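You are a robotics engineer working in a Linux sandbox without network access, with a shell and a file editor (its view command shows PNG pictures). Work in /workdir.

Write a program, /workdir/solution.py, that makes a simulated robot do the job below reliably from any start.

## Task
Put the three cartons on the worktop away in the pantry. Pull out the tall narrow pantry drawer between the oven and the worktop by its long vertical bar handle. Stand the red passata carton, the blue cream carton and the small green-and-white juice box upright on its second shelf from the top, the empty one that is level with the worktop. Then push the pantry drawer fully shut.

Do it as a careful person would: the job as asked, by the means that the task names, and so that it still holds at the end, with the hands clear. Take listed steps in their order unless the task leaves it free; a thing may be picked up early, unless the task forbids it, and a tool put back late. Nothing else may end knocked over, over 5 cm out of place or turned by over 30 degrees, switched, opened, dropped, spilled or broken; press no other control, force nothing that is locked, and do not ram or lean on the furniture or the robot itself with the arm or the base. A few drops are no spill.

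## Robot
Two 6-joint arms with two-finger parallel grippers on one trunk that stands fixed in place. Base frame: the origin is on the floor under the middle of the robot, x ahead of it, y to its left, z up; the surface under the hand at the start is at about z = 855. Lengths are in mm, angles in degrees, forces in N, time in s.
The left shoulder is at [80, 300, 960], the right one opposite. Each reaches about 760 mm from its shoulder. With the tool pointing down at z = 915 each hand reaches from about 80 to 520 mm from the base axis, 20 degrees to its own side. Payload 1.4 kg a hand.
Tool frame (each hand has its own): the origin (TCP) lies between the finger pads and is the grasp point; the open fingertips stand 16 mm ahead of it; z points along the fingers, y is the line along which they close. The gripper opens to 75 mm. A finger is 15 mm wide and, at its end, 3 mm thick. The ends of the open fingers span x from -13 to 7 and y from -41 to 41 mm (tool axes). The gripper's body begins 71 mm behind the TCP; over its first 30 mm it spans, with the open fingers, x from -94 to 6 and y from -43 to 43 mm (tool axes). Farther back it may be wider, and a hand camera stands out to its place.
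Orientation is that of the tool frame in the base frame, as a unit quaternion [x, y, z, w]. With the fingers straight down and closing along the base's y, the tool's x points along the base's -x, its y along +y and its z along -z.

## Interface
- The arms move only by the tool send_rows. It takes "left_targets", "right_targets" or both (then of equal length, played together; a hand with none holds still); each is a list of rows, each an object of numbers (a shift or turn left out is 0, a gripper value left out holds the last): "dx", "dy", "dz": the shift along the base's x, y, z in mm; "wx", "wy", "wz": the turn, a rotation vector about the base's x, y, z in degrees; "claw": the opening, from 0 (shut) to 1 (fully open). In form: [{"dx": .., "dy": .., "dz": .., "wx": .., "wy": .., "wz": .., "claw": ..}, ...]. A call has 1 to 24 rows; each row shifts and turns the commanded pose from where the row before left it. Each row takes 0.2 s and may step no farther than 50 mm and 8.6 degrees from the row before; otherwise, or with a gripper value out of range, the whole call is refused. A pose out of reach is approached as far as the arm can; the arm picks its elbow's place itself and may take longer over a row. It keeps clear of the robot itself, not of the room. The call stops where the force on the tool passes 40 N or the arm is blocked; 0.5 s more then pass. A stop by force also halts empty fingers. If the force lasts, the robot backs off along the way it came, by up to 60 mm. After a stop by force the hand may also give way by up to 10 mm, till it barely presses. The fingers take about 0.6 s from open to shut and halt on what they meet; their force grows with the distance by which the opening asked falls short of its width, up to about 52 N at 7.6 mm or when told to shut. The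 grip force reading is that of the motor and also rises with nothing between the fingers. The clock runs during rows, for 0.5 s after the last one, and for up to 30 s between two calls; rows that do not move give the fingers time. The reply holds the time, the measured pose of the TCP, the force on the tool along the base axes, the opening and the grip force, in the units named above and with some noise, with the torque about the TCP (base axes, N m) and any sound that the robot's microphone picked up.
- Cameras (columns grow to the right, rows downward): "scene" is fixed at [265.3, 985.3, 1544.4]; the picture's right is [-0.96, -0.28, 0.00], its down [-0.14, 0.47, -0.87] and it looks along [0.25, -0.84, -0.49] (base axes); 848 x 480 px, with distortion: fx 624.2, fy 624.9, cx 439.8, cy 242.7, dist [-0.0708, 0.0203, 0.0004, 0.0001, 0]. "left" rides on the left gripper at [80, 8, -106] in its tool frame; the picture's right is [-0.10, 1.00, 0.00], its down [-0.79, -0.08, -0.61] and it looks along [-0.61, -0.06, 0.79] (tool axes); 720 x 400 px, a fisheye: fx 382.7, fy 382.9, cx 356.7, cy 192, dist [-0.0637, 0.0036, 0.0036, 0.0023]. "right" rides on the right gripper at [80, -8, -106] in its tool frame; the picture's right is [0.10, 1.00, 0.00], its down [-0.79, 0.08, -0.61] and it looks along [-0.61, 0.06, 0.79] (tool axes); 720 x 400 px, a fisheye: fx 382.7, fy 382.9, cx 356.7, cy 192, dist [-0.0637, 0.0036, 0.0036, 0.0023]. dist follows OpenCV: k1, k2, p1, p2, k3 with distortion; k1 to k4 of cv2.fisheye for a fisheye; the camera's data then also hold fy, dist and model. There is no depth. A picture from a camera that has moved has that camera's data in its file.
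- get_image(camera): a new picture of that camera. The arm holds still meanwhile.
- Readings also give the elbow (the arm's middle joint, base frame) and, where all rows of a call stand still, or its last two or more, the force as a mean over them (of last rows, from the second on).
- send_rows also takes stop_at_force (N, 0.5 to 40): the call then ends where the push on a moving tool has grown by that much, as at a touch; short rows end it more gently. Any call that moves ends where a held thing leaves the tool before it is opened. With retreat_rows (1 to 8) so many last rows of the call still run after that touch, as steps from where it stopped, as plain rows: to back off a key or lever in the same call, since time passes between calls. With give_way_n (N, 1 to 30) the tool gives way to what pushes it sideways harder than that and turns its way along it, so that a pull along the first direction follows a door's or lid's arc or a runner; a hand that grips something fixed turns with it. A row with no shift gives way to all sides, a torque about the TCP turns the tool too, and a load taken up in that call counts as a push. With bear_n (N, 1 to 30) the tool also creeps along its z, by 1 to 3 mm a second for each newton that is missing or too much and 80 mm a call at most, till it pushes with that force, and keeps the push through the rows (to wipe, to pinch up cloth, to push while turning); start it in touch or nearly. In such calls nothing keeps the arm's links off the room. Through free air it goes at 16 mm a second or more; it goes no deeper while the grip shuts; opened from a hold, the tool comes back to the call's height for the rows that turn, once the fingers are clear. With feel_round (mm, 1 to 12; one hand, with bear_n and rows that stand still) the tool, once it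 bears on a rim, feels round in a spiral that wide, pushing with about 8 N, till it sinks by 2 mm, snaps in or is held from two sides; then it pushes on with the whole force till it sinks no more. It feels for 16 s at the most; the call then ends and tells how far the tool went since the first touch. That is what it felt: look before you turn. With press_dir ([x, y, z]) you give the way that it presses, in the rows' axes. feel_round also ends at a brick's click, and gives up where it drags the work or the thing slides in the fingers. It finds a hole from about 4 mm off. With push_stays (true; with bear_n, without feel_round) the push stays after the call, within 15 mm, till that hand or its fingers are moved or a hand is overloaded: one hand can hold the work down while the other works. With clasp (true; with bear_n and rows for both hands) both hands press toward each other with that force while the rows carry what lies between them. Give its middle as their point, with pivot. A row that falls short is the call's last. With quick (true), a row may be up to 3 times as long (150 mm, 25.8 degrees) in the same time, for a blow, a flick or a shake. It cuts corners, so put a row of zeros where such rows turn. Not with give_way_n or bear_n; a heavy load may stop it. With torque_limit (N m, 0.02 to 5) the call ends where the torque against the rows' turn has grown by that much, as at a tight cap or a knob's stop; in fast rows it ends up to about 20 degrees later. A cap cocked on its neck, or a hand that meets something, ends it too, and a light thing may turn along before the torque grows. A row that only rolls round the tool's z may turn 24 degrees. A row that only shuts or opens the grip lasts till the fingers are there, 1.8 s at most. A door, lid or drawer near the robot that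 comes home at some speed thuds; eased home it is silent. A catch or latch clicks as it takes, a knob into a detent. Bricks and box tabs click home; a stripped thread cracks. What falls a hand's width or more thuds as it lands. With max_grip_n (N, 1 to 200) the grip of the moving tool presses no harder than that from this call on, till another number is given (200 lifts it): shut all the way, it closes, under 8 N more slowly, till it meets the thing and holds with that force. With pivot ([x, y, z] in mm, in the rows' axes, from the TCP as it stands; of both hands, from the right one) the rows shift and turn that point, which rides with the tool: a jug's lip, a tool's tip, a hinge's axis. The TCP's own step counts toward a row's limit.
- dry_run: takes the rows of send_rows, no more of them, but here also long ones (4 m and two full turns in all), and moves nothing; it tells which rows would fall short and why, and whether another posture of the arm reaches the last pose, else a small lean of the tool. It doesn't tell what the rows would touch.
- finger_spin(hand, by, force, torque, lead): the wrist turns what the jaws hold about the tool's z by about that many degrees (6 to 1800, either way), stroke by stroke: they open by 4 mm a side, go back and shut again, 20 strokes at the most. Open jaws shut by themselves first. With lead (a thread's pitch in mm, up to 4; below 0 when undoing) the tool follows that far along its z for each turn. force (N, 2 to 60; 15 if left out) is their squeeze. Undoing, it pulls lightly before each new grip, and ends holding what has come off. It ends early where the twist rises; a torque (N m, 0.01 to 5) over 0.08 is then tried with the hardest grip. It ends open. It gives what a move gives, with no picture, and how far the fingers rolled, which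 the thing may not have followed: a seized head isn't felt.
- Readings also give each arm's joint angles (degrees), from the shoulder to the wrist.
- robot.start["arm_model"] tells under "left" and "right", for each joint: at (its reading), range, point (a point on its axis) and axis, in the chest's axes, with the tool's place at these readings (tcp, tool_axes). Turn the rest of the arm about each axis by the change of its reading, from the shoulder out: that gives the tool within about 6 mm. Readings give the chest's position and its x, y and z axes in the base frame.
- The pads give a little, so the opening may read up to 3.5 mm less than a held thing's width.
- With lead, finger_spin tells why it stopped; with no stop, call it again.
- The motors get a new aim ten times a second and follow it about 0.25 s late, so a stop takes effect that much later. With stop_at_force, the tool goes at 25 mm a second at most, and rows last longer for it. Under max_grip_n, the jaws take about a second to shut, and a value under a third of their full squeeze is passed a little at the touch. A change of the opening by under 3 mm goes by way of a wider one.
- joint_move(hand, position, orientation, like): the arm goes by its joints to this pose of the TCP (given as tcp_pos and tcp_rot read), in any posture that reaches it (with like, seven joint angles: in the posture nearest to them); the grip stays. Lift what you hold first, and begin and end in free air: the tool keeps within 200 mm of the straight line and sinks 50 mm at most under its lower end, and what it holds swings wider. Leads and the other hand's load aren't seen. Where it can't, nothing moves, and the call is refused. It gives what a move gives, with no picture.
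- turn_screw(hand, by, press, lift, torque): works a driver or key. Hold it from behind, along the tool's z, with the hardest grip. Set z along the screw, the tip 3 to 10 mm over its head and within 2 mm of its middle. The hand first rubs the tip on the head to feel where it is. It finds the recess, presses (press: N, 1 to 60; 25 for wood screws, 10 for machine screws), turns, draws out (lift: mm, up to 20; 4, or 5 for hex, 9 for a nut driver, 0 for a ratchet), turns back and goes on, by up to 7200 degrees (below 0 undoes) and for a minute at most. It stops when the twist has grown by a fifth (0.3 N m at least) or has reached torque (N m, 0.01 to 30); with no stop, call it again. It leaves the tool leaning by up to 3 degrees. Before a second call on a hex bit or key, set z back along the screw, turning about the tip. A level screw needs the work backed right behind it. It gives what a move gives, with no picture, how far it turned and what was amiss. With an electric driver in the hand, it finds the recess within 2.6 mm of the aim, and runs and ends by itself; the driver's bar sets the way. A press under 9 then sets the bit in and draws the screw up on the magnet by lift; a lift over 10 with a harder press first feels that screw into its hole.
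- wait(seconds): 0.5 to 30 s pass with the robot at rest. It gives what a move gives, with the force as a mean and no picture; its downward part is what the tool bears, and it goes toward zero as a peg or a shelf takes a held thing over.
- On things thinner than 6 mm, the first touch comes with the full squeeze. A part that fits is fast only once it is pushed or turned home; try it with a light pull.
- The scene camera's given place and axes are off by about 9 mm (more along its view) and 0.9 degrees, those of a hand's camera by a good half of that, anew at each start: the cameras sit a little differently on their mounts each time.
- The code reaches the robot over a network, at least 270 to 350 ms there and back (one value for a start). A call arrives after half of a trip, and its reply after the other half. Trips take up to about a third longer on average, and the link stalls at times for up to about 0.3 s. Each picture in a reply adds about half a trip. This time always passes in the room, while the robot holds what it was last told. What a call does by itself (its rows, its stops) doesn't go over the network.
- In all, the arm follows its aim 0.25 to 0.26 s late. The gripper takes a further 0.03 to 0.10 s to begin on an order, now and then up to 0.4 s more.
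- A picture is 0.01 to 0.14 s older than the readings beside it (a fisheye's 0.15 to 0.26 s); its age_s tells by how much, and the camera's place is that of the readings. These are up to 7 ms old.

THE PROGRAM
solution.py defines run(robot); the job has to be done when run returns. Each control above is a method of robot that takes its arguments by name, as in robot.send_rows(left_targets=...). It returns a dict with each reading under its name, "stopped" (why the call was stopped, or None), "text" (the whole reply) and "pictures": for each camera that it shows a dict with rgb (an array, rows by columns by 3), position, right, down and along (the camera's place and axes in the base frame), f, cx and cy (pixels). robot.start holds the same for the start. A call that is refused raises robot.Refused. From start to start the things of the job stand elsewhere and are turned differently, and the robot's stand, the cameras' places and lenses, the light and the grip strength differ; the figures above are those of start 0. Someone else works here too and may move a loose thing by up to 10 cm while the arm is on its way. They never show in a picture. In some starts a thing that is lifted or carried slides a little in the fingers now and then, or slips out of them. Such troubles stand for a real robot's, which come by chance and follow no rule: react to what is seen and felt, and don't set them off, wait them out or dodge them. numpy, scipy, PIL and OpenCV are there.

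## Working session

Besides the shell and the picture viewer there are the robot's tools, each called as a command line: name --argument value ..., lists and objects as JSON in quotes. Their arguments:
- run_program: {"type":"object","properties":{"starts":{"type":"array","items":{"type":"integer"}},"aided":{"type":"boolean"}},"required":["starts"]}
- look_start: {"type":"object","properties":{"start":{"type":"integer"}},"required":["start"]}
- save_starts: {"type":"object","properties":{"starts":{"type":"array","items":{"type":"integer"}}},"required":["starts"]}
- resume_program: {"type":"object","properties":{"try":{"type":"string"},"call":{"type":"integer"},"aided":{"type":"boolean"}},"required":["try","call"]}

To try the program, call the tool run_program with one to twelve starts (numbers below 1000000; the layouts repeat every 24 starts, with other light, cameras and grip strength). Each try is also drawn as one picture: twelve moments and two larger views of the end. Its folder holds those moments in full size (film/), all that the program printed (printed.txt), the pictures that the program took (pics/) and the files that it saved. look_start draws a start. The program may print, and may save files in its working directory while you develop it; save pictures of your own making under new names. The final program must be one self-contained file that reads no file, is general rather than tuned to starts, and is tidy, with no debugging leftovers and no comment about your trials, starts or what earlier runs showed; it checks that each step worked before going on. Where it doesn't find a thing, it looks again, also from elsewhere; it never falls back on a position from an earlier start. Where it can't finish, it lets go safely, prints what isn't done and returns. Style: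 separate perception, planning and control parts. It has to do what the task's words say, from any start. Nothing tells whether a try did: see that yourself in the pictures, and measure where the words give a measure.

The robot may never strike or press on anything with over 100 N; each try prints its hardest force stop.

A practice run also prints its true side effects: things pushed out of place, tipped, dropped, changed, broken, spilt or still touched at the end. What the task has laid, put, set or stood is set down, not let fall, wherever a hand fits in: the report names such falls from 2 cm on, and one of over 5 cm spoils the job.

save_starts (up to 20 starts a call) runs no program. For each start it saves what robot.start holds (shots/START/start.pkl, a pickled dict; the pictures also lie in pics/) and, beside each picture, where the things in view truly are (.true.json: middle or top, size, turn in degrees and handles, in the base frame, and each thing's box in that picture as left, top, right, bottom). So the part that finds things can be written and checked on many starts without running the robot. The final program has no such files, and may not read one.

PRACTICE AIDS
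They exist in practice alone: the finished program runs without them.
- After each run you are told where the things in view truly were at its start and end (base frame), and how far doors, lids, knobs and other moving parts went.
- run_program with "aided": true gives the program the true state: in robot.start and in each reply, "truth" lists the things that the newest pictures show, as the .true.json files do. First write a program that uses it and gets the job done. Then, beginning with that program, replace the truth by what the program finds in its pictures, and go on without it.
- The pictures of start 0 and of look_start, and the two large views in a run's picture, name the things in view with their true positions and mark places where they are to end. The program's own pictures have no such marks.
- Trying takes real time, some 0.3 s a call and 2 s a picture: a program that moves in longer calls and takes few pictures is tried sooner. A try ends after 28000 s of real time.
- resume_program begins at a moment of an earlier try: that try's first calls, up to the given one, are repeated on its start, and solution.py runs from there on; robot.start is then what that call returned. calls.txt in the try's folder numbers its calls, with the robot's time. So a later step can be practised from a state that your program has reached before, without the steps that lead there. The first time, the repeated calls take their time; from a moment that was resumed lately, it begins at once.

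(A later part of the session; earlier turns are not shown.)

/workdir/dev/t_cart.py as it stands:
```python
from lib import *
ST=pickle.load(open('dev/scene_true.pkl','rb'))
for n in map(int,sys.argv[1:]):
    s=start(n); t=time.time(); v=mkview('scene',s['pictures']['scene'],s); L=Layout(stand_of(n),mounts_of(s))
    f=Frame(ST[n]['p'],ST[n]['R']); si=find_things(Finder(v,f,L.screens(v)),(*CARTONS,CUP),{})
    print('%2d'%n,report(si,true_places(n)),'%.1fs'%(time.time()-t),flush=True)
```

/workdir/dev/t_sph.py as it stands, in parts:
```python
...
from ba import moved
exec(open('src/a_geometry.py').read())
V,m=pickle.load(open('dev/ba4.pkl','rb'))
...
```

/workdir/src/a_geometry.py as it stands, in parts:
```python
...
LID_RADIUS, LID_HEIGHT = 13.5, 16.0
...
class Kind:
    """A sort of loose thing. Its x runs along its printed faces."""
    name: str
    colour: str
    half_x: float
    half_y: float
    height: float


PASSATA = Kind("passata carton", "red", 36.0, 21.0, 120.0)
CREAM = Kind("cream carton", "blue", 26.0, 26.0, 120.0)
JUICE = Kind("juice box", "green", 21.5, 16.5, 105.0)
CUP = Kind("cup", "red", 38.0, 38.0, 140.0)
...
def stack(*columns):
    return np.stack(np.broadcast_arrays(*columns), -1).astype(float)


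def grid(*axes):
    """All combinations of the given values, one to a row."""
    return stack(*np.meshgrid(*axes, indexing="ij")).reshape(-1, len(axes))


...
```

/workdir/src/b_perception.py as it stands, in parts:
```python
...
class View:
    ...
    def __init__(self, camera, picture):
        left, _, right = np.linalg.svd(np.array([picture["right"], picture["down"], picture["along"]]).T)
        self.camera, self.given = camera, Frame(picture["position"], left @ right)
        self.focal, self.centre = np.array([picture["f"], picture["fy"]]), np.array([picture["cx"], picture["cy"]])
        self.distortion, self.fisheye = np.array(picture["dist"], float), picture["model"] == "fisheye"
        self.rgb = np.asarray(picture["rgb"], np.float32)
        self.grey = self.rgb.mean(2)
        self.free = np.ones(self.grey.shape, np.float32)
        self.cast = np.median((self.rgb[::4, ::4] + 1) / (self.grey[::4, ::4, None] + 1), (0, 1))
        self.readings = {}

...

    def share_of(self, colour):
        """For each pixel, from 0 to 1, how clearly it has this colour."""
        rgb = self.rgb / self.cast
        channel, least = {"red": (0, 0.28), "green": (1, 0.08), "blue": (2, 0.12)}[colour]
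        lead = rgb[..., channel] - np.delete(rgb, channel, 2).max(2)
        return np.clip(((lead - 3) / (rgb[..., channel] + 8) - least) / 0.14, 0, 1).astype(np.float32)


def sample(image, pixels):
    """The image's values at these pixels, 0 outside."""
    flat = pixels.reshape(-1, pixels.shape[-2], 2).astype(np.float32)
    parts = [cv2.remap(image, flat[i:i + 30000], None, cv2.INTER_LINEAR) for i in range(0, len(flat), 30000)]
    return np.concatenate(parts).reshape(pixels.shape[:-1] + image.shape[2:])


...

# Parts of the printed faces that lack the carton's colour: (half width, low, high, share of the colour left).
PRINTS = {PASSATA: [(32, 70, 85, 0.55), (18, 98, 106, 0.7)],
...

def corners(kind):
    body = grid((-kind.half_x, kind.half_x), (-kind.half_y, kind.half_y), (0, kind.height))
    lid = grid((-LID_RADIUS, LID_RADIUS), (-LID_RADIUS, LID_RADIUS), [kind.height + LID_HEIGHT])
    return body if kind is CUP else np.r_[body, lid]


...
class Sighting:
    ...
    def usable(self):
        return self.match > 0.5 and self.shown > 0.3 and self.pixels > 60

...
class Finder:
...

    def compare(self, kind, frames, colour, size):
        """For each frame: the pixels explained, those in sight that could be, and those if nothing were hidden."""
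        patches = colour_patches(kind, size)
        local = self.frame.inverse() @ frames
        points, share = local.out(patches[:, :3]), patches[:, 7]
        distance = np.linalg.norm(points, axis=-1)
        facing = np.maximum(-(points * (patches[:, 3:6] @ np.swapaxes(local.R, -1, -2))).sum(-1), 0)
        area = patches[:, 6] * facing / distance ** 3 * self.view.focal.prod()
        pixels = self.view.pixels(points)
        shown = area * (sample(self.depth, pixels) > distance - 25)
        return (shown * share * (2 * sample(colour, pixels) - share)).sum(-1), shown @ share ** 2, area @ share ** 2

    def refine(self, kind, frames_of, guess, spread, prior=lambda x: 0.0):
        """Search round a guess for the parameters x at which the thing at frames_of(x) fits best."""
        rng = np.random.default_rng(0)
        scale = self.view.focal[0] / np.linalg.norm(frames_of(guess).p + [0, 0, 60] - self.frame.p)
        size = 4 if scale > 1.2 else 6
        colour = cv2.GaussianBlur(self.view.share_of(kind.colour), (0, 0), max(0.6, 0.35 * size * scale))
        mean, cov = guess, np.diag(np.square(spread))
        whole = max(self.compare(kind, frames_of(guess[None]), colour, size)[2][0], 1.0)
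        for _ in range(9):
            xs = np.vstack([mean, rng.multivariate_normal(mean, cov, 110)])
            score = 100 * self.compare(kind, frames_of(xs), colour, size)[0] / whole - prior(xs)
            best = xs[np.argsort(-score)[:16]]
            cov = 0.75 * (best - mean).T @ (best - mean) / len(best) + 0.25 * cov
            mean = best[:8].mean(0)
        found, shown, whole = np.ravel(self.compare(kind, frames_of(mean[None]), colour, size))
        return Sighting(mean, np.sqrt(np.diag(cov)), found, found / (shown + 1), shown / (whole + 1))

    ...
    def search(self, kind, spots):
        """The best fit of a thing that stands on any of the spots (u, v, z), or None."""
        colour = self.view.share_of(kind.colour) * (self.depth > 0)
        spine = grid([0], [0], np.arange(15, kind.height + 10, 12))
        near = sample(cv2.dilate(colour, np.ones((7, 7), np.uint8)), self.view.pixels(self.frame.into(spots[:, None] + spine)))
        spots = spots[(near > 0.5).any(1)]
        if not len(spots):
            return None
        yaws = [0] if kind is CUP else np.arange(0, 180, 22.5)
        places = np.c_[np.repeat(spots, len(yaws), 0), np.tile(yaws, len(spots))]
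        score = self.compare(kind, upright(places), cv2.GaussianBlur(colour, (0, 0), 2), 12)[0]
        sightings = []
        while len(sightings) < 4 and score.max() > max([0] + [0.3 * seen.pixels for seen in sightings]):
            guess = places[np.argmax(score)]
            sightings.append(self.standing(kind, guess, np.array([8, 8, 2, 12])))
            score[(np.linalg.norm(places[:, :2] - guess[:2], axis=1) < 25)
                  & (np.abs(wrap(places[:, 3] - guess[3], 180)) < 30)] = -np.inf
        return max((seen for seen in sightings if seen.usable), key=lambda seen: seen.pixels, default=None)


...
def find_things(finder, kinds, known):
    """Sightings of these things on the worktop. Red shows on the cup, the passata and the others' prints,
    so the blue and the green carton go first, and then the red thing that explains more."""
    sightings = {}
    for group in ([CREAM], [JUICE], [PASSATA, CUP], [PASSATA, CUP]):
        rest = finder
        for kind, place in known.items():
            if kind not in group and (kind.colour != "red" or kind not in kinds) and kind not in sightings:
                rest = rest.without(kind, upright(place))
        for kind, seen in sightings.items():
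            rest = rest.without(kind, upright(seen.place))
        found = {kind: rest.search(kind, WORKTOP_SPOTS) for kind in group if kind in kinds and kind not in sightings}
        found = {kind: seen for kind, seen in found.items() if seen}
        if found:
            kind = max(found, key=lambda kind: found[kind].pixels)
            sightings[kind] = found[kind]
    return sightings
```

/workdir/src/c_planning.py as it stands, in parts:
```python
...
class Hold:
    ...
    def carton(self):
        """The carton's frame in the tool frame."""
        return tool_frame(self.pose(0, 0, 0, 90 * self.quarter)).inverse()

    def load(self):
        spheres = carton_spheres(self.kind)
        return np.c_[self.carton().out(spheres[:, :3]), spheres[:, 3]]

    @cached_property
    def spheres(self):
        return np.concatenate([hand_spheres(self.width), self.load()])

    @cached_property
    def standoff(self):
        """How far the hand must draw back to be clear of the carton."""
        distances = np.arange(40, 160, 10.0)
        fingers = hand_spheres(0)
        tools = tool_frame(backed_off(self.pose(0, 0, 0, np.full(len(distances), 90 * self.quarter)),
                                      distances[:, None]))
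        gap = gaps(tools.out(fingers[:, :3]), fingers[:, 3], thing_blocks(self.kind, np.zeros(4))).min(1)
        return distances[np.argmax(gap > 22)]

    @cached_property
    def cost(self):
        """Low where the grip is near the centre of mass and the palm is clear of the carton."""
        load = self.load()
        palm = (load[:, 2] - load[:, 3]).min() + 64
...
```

View /workdir/pics/a.png

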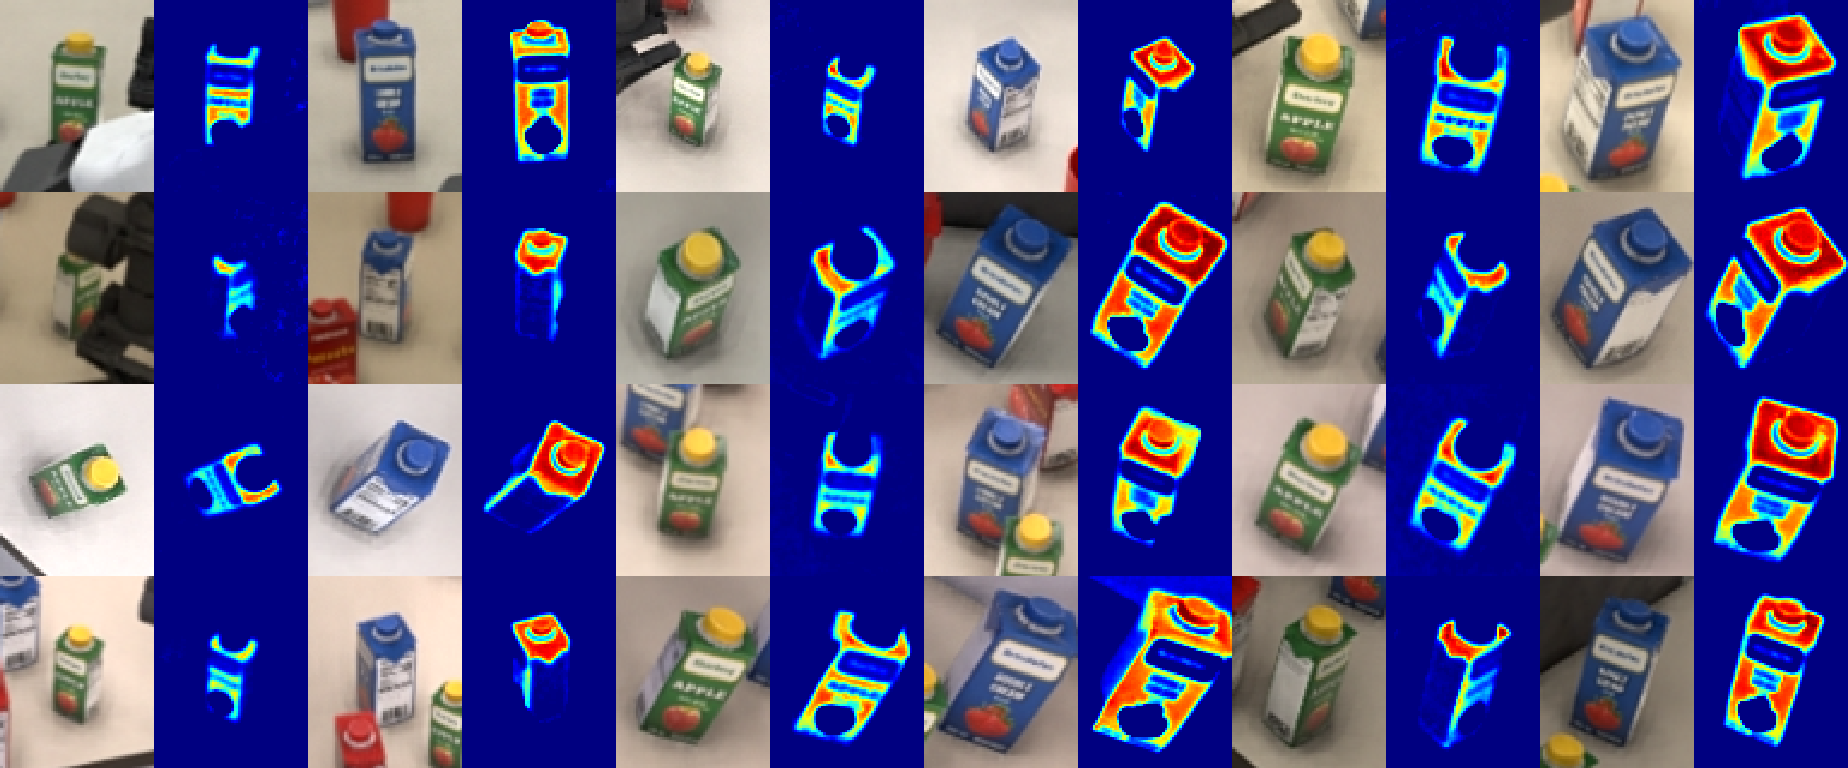

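```bash
cd /workdir && python3 - <<'EOF'
s=open('src/b_perception.py').read()
a=s.index('    def share_of'); b=s.index('def sample(')
s=s[:a]+'''    @cached_property
    def colours(self):
        """For each pixel, from 0 to 1, how clearly it is red, green, blue and yellow."""
        cast = np.median((self.rgb[::4, ::4] + 1) / (self.grey[::4, ::4, None] + 1), (0, 1))
        r, g, b = np.moveaxis(self.rgb / cast, -1, 0)
        leads = stack((r - np.maximum(g, b) - 3) / (r + 8), (g - np.maximum(r, b) - 2) / (g + 8),
                      (b - np.maximum(r, g) - 3) / (b + 8), (np.minimum(r, g) - b - 3) / (np.maximum(r, g) + 8))
        return np.clip((leads - (0.25, 0.03, 0.1, 0.3)) / (0.2, 0.13, 0.16, 0.17), 0, 1).astype(np.float32)


'''+s[b:]
s=s.replace('''        self.cast = np.median((self.rgb[::4, ::4] + 1) / (self.grey[::4, ::4, None] + 1), (0, 1))
''','')
a=s.index('# Parts of the printed'); b=s.index('def corners(')
s=s[:a]+'''RED, GREEN, BLUE, YELLOW = np.eye(4)
# The colours of the body and the lid, and the prints on the long faces as (half width, low, high, colour).
LOOKS = {CUP: (RED, RED, []),
         PASSATA: (RED, RED, [(32, 70, 85, 0.5 * RED + 0.2 * YELLOW), (18, 98, 106, 0.7 * RED)]),
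         CREAM: (BLUE, BLUE, [(23, 84, 109, 0.05 * BLUE), (16, 55, 76, 0.55 * BLUE), (15, 12, 43, 0.7 * RED)]),
         JUICE: (0.85 * GREEN, YELLOW, [(19, 70, 93, 0.1 * GREEN), (16, 52, 60, 0.5 * GREEN), (12, 8, 32, 0.6 * RED)])}


@cache
def colour_patches(kind, size):
    """Rows (centre, normal, area, colour) that tile the coloured parts of a thing's surface."""
    rows, (body, lid, prints) = [], LOOKS[kind]
    half_x, half_y, height = kind.half_x, kind.half_y, kind.height

    def cells(low, high):
        borders = np.linspace(low, high, int(np.ceil((high - low) / size)) + 1)
        return (borders[1:] + borders[:-1]) / 2, borders[1] - borders[0]

    def cone(low, high, radius_low, radius):
        (arcs, arc), (zs, rise), (xs, dx) = cells(0, 2 * np.pi * radius), cells(low, high), cells(-radius, radius)
        for angle, z in grid(arcs / radius, zs):
            r, out = np.interp(z, (low, high), (radius_low, radius)), np.array([np.cos(angle), np.sin(angle)])
            rows.append([*(r * out), z, *out, 0, arc * rise * r / radius, *lid])
        rows.extend([x, y, high, 0, 0, 1, dx * dx, *lid] for x, y in grid(xs, xs) if np.hypot(x, y) < radius)

    if kind is CUP:
        cone(0, height, 27, half_x)
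        return np.array(rows)
    cone(height + 5, height + LID_HEIGHT, LID_RADIUS, LID_RADIUS)
    (xs, dx), (ys, dy), (zs, dz) = cells(-half_x, half_x), cells(-half_y, half_y), cells(0, height)
    band, rise = cells(height - 13, height)
    rows.extend([x, y, height, 0, 0, 1, dx * dy, *(0.8 * body + 0.15 * lid)]
                for x, y in grid(xs, ys) if np.hypot(x, y) > 18)
    for sign in (1, -1):
        for x, z in grid(xs, zs):
            colour = next((ink for half, low, high, ink in prints if abs(x) < half and low < z < high), body)
            rows.append([x, sign * half_y, z, 0, sign, 0, dx * dz, *colour])
        end = [(y, z, dy * rise, body) for y, z in grid(ys, band)]
        end += [(y, height - 17, dy * 8, body) for y in ys if abs(y) < half_y * 0.4]
        end += [(y, z, 2 * dz, 0.5 * body) for y, z in grid((1 - half_y, half_y - 1), zs[zs < height - 13])]
        rows.extend([sign * half_x, y, z, sign, 0, 0, area, *colour] for y, z, area, colour in end)
    return np.array(rows)


'''+s[b:]
s=s.replace("points, share = local.out(patches[:, :3]), patches[:, 7]","points, own = local.out(patches[:, :3]), patches[:, 7:]")
s=s.replace('''        return (shown * share * (2 * sample(colour, pixels) - share)).sum(-1), shown @ share ** 2, area @ share ** 2
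''','''        full = (own ** 2).sum(1)
        agreement = 2 * np.einsum("...pc,pc->...p", sample(colours, pixels), own) - full
        return (shown * agreement).sum(-1), shown @ full, area @ full
''').replace("def compare(self, kind, frames, colour, size)","def compare(self, kind, frames, colours, size)")
s=s.replace("colour = cv2.GaussianBlur(self.view.share_of(kind.colour), (0, 0), max(0.6, 0.35 * size * scale))","colours = cv2.GaussianBlur(self.view.colours, (0, 0), max(0.6, 0.35 * size * scale))").replace(", colour, size)",", colours, size)")
s=s.replace("colour = self.view.share_of(kind.colour) * (self.depth > 0)","colour = (self.view.colours @ LOOKS[kind][0]).astype(np.float32) * (self.depth > 0)")
s=s.replace("cv2.GaussianBlur(colour, (0, 0), 2), 12)","cv2.GaussianBlur(self.view.colours, (0, 0), 2), 12)")
s=s.replace('(kind.colour != "red" or kind not in kinds)','(kind in (CREAM, JUICE) or kind not in kinds)')
s=s.replace("self.match > 0.5 and self.shown > 0.3","self.match > 0.35 and self.shown > 0.3")
open('src/b_perception.py','w').write(s)
s=open('src/a_geometry.py').read()
s=s.replace('    colour: str\n','')
for c in ('red','blue','green'): s=s.replace(f', "{c}", ',', ')
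open('src/a_geometry.py','w').write(s)
EOF
(python3 dev/t_cart.py $(seq 0 23) > /tmp/a.txt 2>&1 & python3 dev/t_hand.py 1 > /tmp/b.txt 2>&1; wait); cut -c1-142 /tmp/a.txt; sed -n 8,19p /tmp/b.txt | cut -c1-152
```

```text
 0  | pass   -2   1   0 sd  9 12 m0.62 s0.80   640 | crea ------------------------------------ | juic   -8   5   3 sd 14 18 m0.62 s0.59   186 
 1  | pass    0  -1   4 sd  8 10 m0.81 s0.86  1578 | crea   -2   2  -8 sd  8 10 m0.83 s1.00   528 | juic   -3  -2   3 sd  7  9 m0.81 s1.00   5
 2  | pass ------------------------------------ | crea   -2  -3   0 sd 11 14 m0.51 s1.00   260 | juic   -1  -5   4 sd 10 13 m0.63 s1.00   184 
 3  | pass   -0  -0  -0 sd 11 14 m0.76 s0.81   722 | crea    0  -1  -1 sd  9 11 m0.52 s1.00   405 | juic ------------------------------------ 
 4  | pass   -2   0 -13 sd  8 11 m0.77 s0.98   436 | crea   -0   2  -1 sd  8 10 m0.53 s1.00   632 | juic    0   1   1 sd  7  9 m0.71 s1.00   4
 5  | pass   -3   0   8 sd 10 13 m0.79 s0.89   315 | crea   -2   1  -1 sd 10 12 m0.40 s1.00   305 | juic   -2  -0   2 sd 13 17 m0.71 s0.66    
 6  | pass   -3   2   2 sd 10 13 m0.77 s0.94   737 | crea   -2   0  11 sd 11 14 m0.70 s1.00   191 | juic ------------------------------------ 
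 7  | pass   -4   3   2 sd 10 13 m0.78 s1.00   749 | crea   -2   2  -1 sd 10 13 m0.43 s1.00   253 | juic ------------------------------------ 
 8  | pass   -1  -1  -1 sd  8 10 m0.86 s1.00  1494 | crea   -1  -0  -1 sd  8 10 m0.65 s1.00   731 | juic    2   0  -1 sd  7  9 m0.51 s1.00   2
 9  | pass   -1  -2  13 sd  8 10 m0.78 s1.00   468 | crea   -1   1   2 sd  8 10 m0.58 s1.00   652 | juic   -2   0   0 sd  8 10 m0.52 s1.00   2
10  | pass   -0  -1  -2 sd 12 16 m0.82 s0.71   625 | crea   -1   0   0 sd 10 12 m0.54 s1.00   348 | juic   -2  -1   1 sd  9 12 m0.44 s1.00   1
11  | pass   -3   1   4 sd  9 11 m0.64 s1.00   414 | crea   -2   2 -21 sd  9 12 m0.78 s1.00   345 | juic   -2   2   2 sd  9 11 m0.56 s1.00   1
12  | pass   -2  -1  -1 sd  9 11 m0.84 s0.94  1184 | crea   -3  -2   2 sd 10 13 m0.57 s0.91   402 | juic   -2  -2   2 sd  9 11 m0.44 s1.00   1
13  | pass    1  -1  -3 sd 11 14 m0.51 s0.76   392 | crea    1  -0 -80 sd  8 11 m0.66 s1.00   365 | juic    3  -1   1 sd 10 13 m0.52 s0.74   1
14  | pass ------------------------------------ | crea   -1   1   1 sd 16 21 m0.50 s0.63   181 | juic ------------------------------------ | c
15  | pass   -7   2  -0 sd 11 14 m0.83 s0.90   786 | crea   -0   1  -2 sd 11 14 m0.65 s1.00   146 | juic   -7   3  -0 sd 10 13 m0.41 s1.00   1
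16  | pass   -1  -2   2 sd  8 10 m0.85 s1.00  1289 | crea   -1   1  -2 sd  8 10 m0.58 s1.00   730 | juic    1  -0   2 sd  7  9 m0.73 s0.97   4
17  | pass    0  -1  -0 sd  9 12 m0.76 s1.00   953 | crea   -2  -0  -3 sd  8 10 m0.73 s1.00   536 | juic    1  -2   3 sd 14 18 m0.43 s0.55   1
18  | pass   -4  -2   5 sd  9 11 m0.76 s0.97  1051 | crea ------------------------------------ | juic   -7   3   2 sd  9 11 m0.70 s1.00   359 
19  | pass   -5  -2   2 sd 10 13 m0.78 s0.79  1006 | crea   -3   0   2 sd  9 11 m0.42 s1.00   371 | juic ------------------------------------ 
20  | pass   -3   1 -10 sd 14 18 m0.68 s0.67   172 | crea    0   3 -23 sd 10 13 m0.64 s1.00   194 | juic   -5   3   2 sd 10 13 m0.42 s1.00   1
21  | pass    2  -3  -6 sd 24 31 m0.88 s0.32   336 | crea    1  -2   1 sd  9 11 m0.51 s1.00   401 | juic    0  -4   1 sd  8 10 m0.75 s1.00   3
22  | pass   -2  -1  -1 sd 12 16 m0.78 s0.60   773 | crea   -2   1  -3 sd  9 12 m0.57 s1.00   471 | juic   -5   1  -4 sd 10 12 m0.85 s0.88   3
23  | pass   -2  -3   3 sd  8 11 m0.86 s1.00  1387 | crea   -2  -1   0 sd  9 12 m0.50 s1.00   410 | juic   -4  -2  -1 sd  9 11 m0.51 s0.93   2
0.87  2.3 0.2  | pass   -2   0  -1 sd  4  5 m0.73 s1.00  6586 | crea   -0   4  -5 sd 11 14 m0.76 s0.33  1014 | juic   -3   4   3 sd  8 10 m0.66 s0.57   
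0.76  1.4 0.2  | pass   -1  -1  -0 sd  4  5 m0.75 s1.00  8572 | crea    1   1  -1 sd  5  6 m0.95 s0.79  3955 | juic   -5   2  -1 sd  4  5 m0.47 s1.00  1
0.94  1.9 0.2  | pass   -3  -1  -1 sd  4  5 m0.71 s1.00  6586 | crea   -1   5  -8 sd  4  5 m0.65 s1.00  2421 | juic   -0   1   8 sd  9 11 m0.58 s0.46   
0.72  1.1 0.2  | pass   -2  -1   0 sd  5  6 m0.76 s1.00  7440 | crea   -1   0   2 sd  5  6 m0.88 s0.92  3831 | juic   -6   3  -2 sd  5  6 m0.48 s1.00   
0.70  0.8 0.1  | pass   -2  -1   1 sd  5  6 m0.76 s1.00  6254 | crea   -0  -1   5 sd  5  6 m0.73 s0.95  3010 | juic   -6   3  -4 sd  5  6 m0.51 s1.00   
0.84  0.2 0.0  | pass   -8  -4  -4 sd  6  8 m0.78 s0.71  4118 | crea   -1  -2   5 sd  5  6 m0.78 s1.00  2275 | juic   -4   5 -10 sd  7  9 m0.59 s0.60   
0.70  0.3 0.1  | pass   -6  -8   5 sd  5  7 m0.80 s0.93  5558 | crea   -2  -0  -3 sd  4  5 m0.59 s0.97  3287 | juic   -8  -1  -1 sd  4  5 m0.64 s1.00   
0.71  0.8 0.3  | pass   -4  -3  -1 sd  5  6 m0.77 s1.00  5409 | crea    0  -2   4 sd  5  6 m0.78 s1.00  2529 | juic ------------------------------------
0.82  0.6 0.3  | pass   -5  -2  -4 sd  8 10 m0.77 s0.54  3166 | crea   -1  -1   4 sd  5  6 m0.76 s1.00  2760 | juic   -4   4 -13 sd  6  7 m0.63 s0.82   
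0.78  0.6 0.1  | pass   -1  -3  -4 sd  6  8 m0.75 s0.71  4259 | crea    1  -1  -0 sd  6  8 m0.52 s0.62  2194 | juic   -3  -2   0 sd  4  5 m0.75 s1.00  1
0.93  0.5 0.3  | pass   -4  -2  -4 sd  5  6 m0.76 s1.00  7006 | crea    0   1   1 sd  5  6 m0.89 s0.90  2931 | juic   -9   3  -1 sd  5  6 m0.46 s1.00   
0.92  1.0 0.4  | pass   -5  -2  -3 sd  5  6 m0.77 s1.00  6644 | crea    1   1   1 sd  5  6 m0.85 s0.81  2544 | juic   -8   3  -2 sd  5  6 m0.48 s1.00   
```

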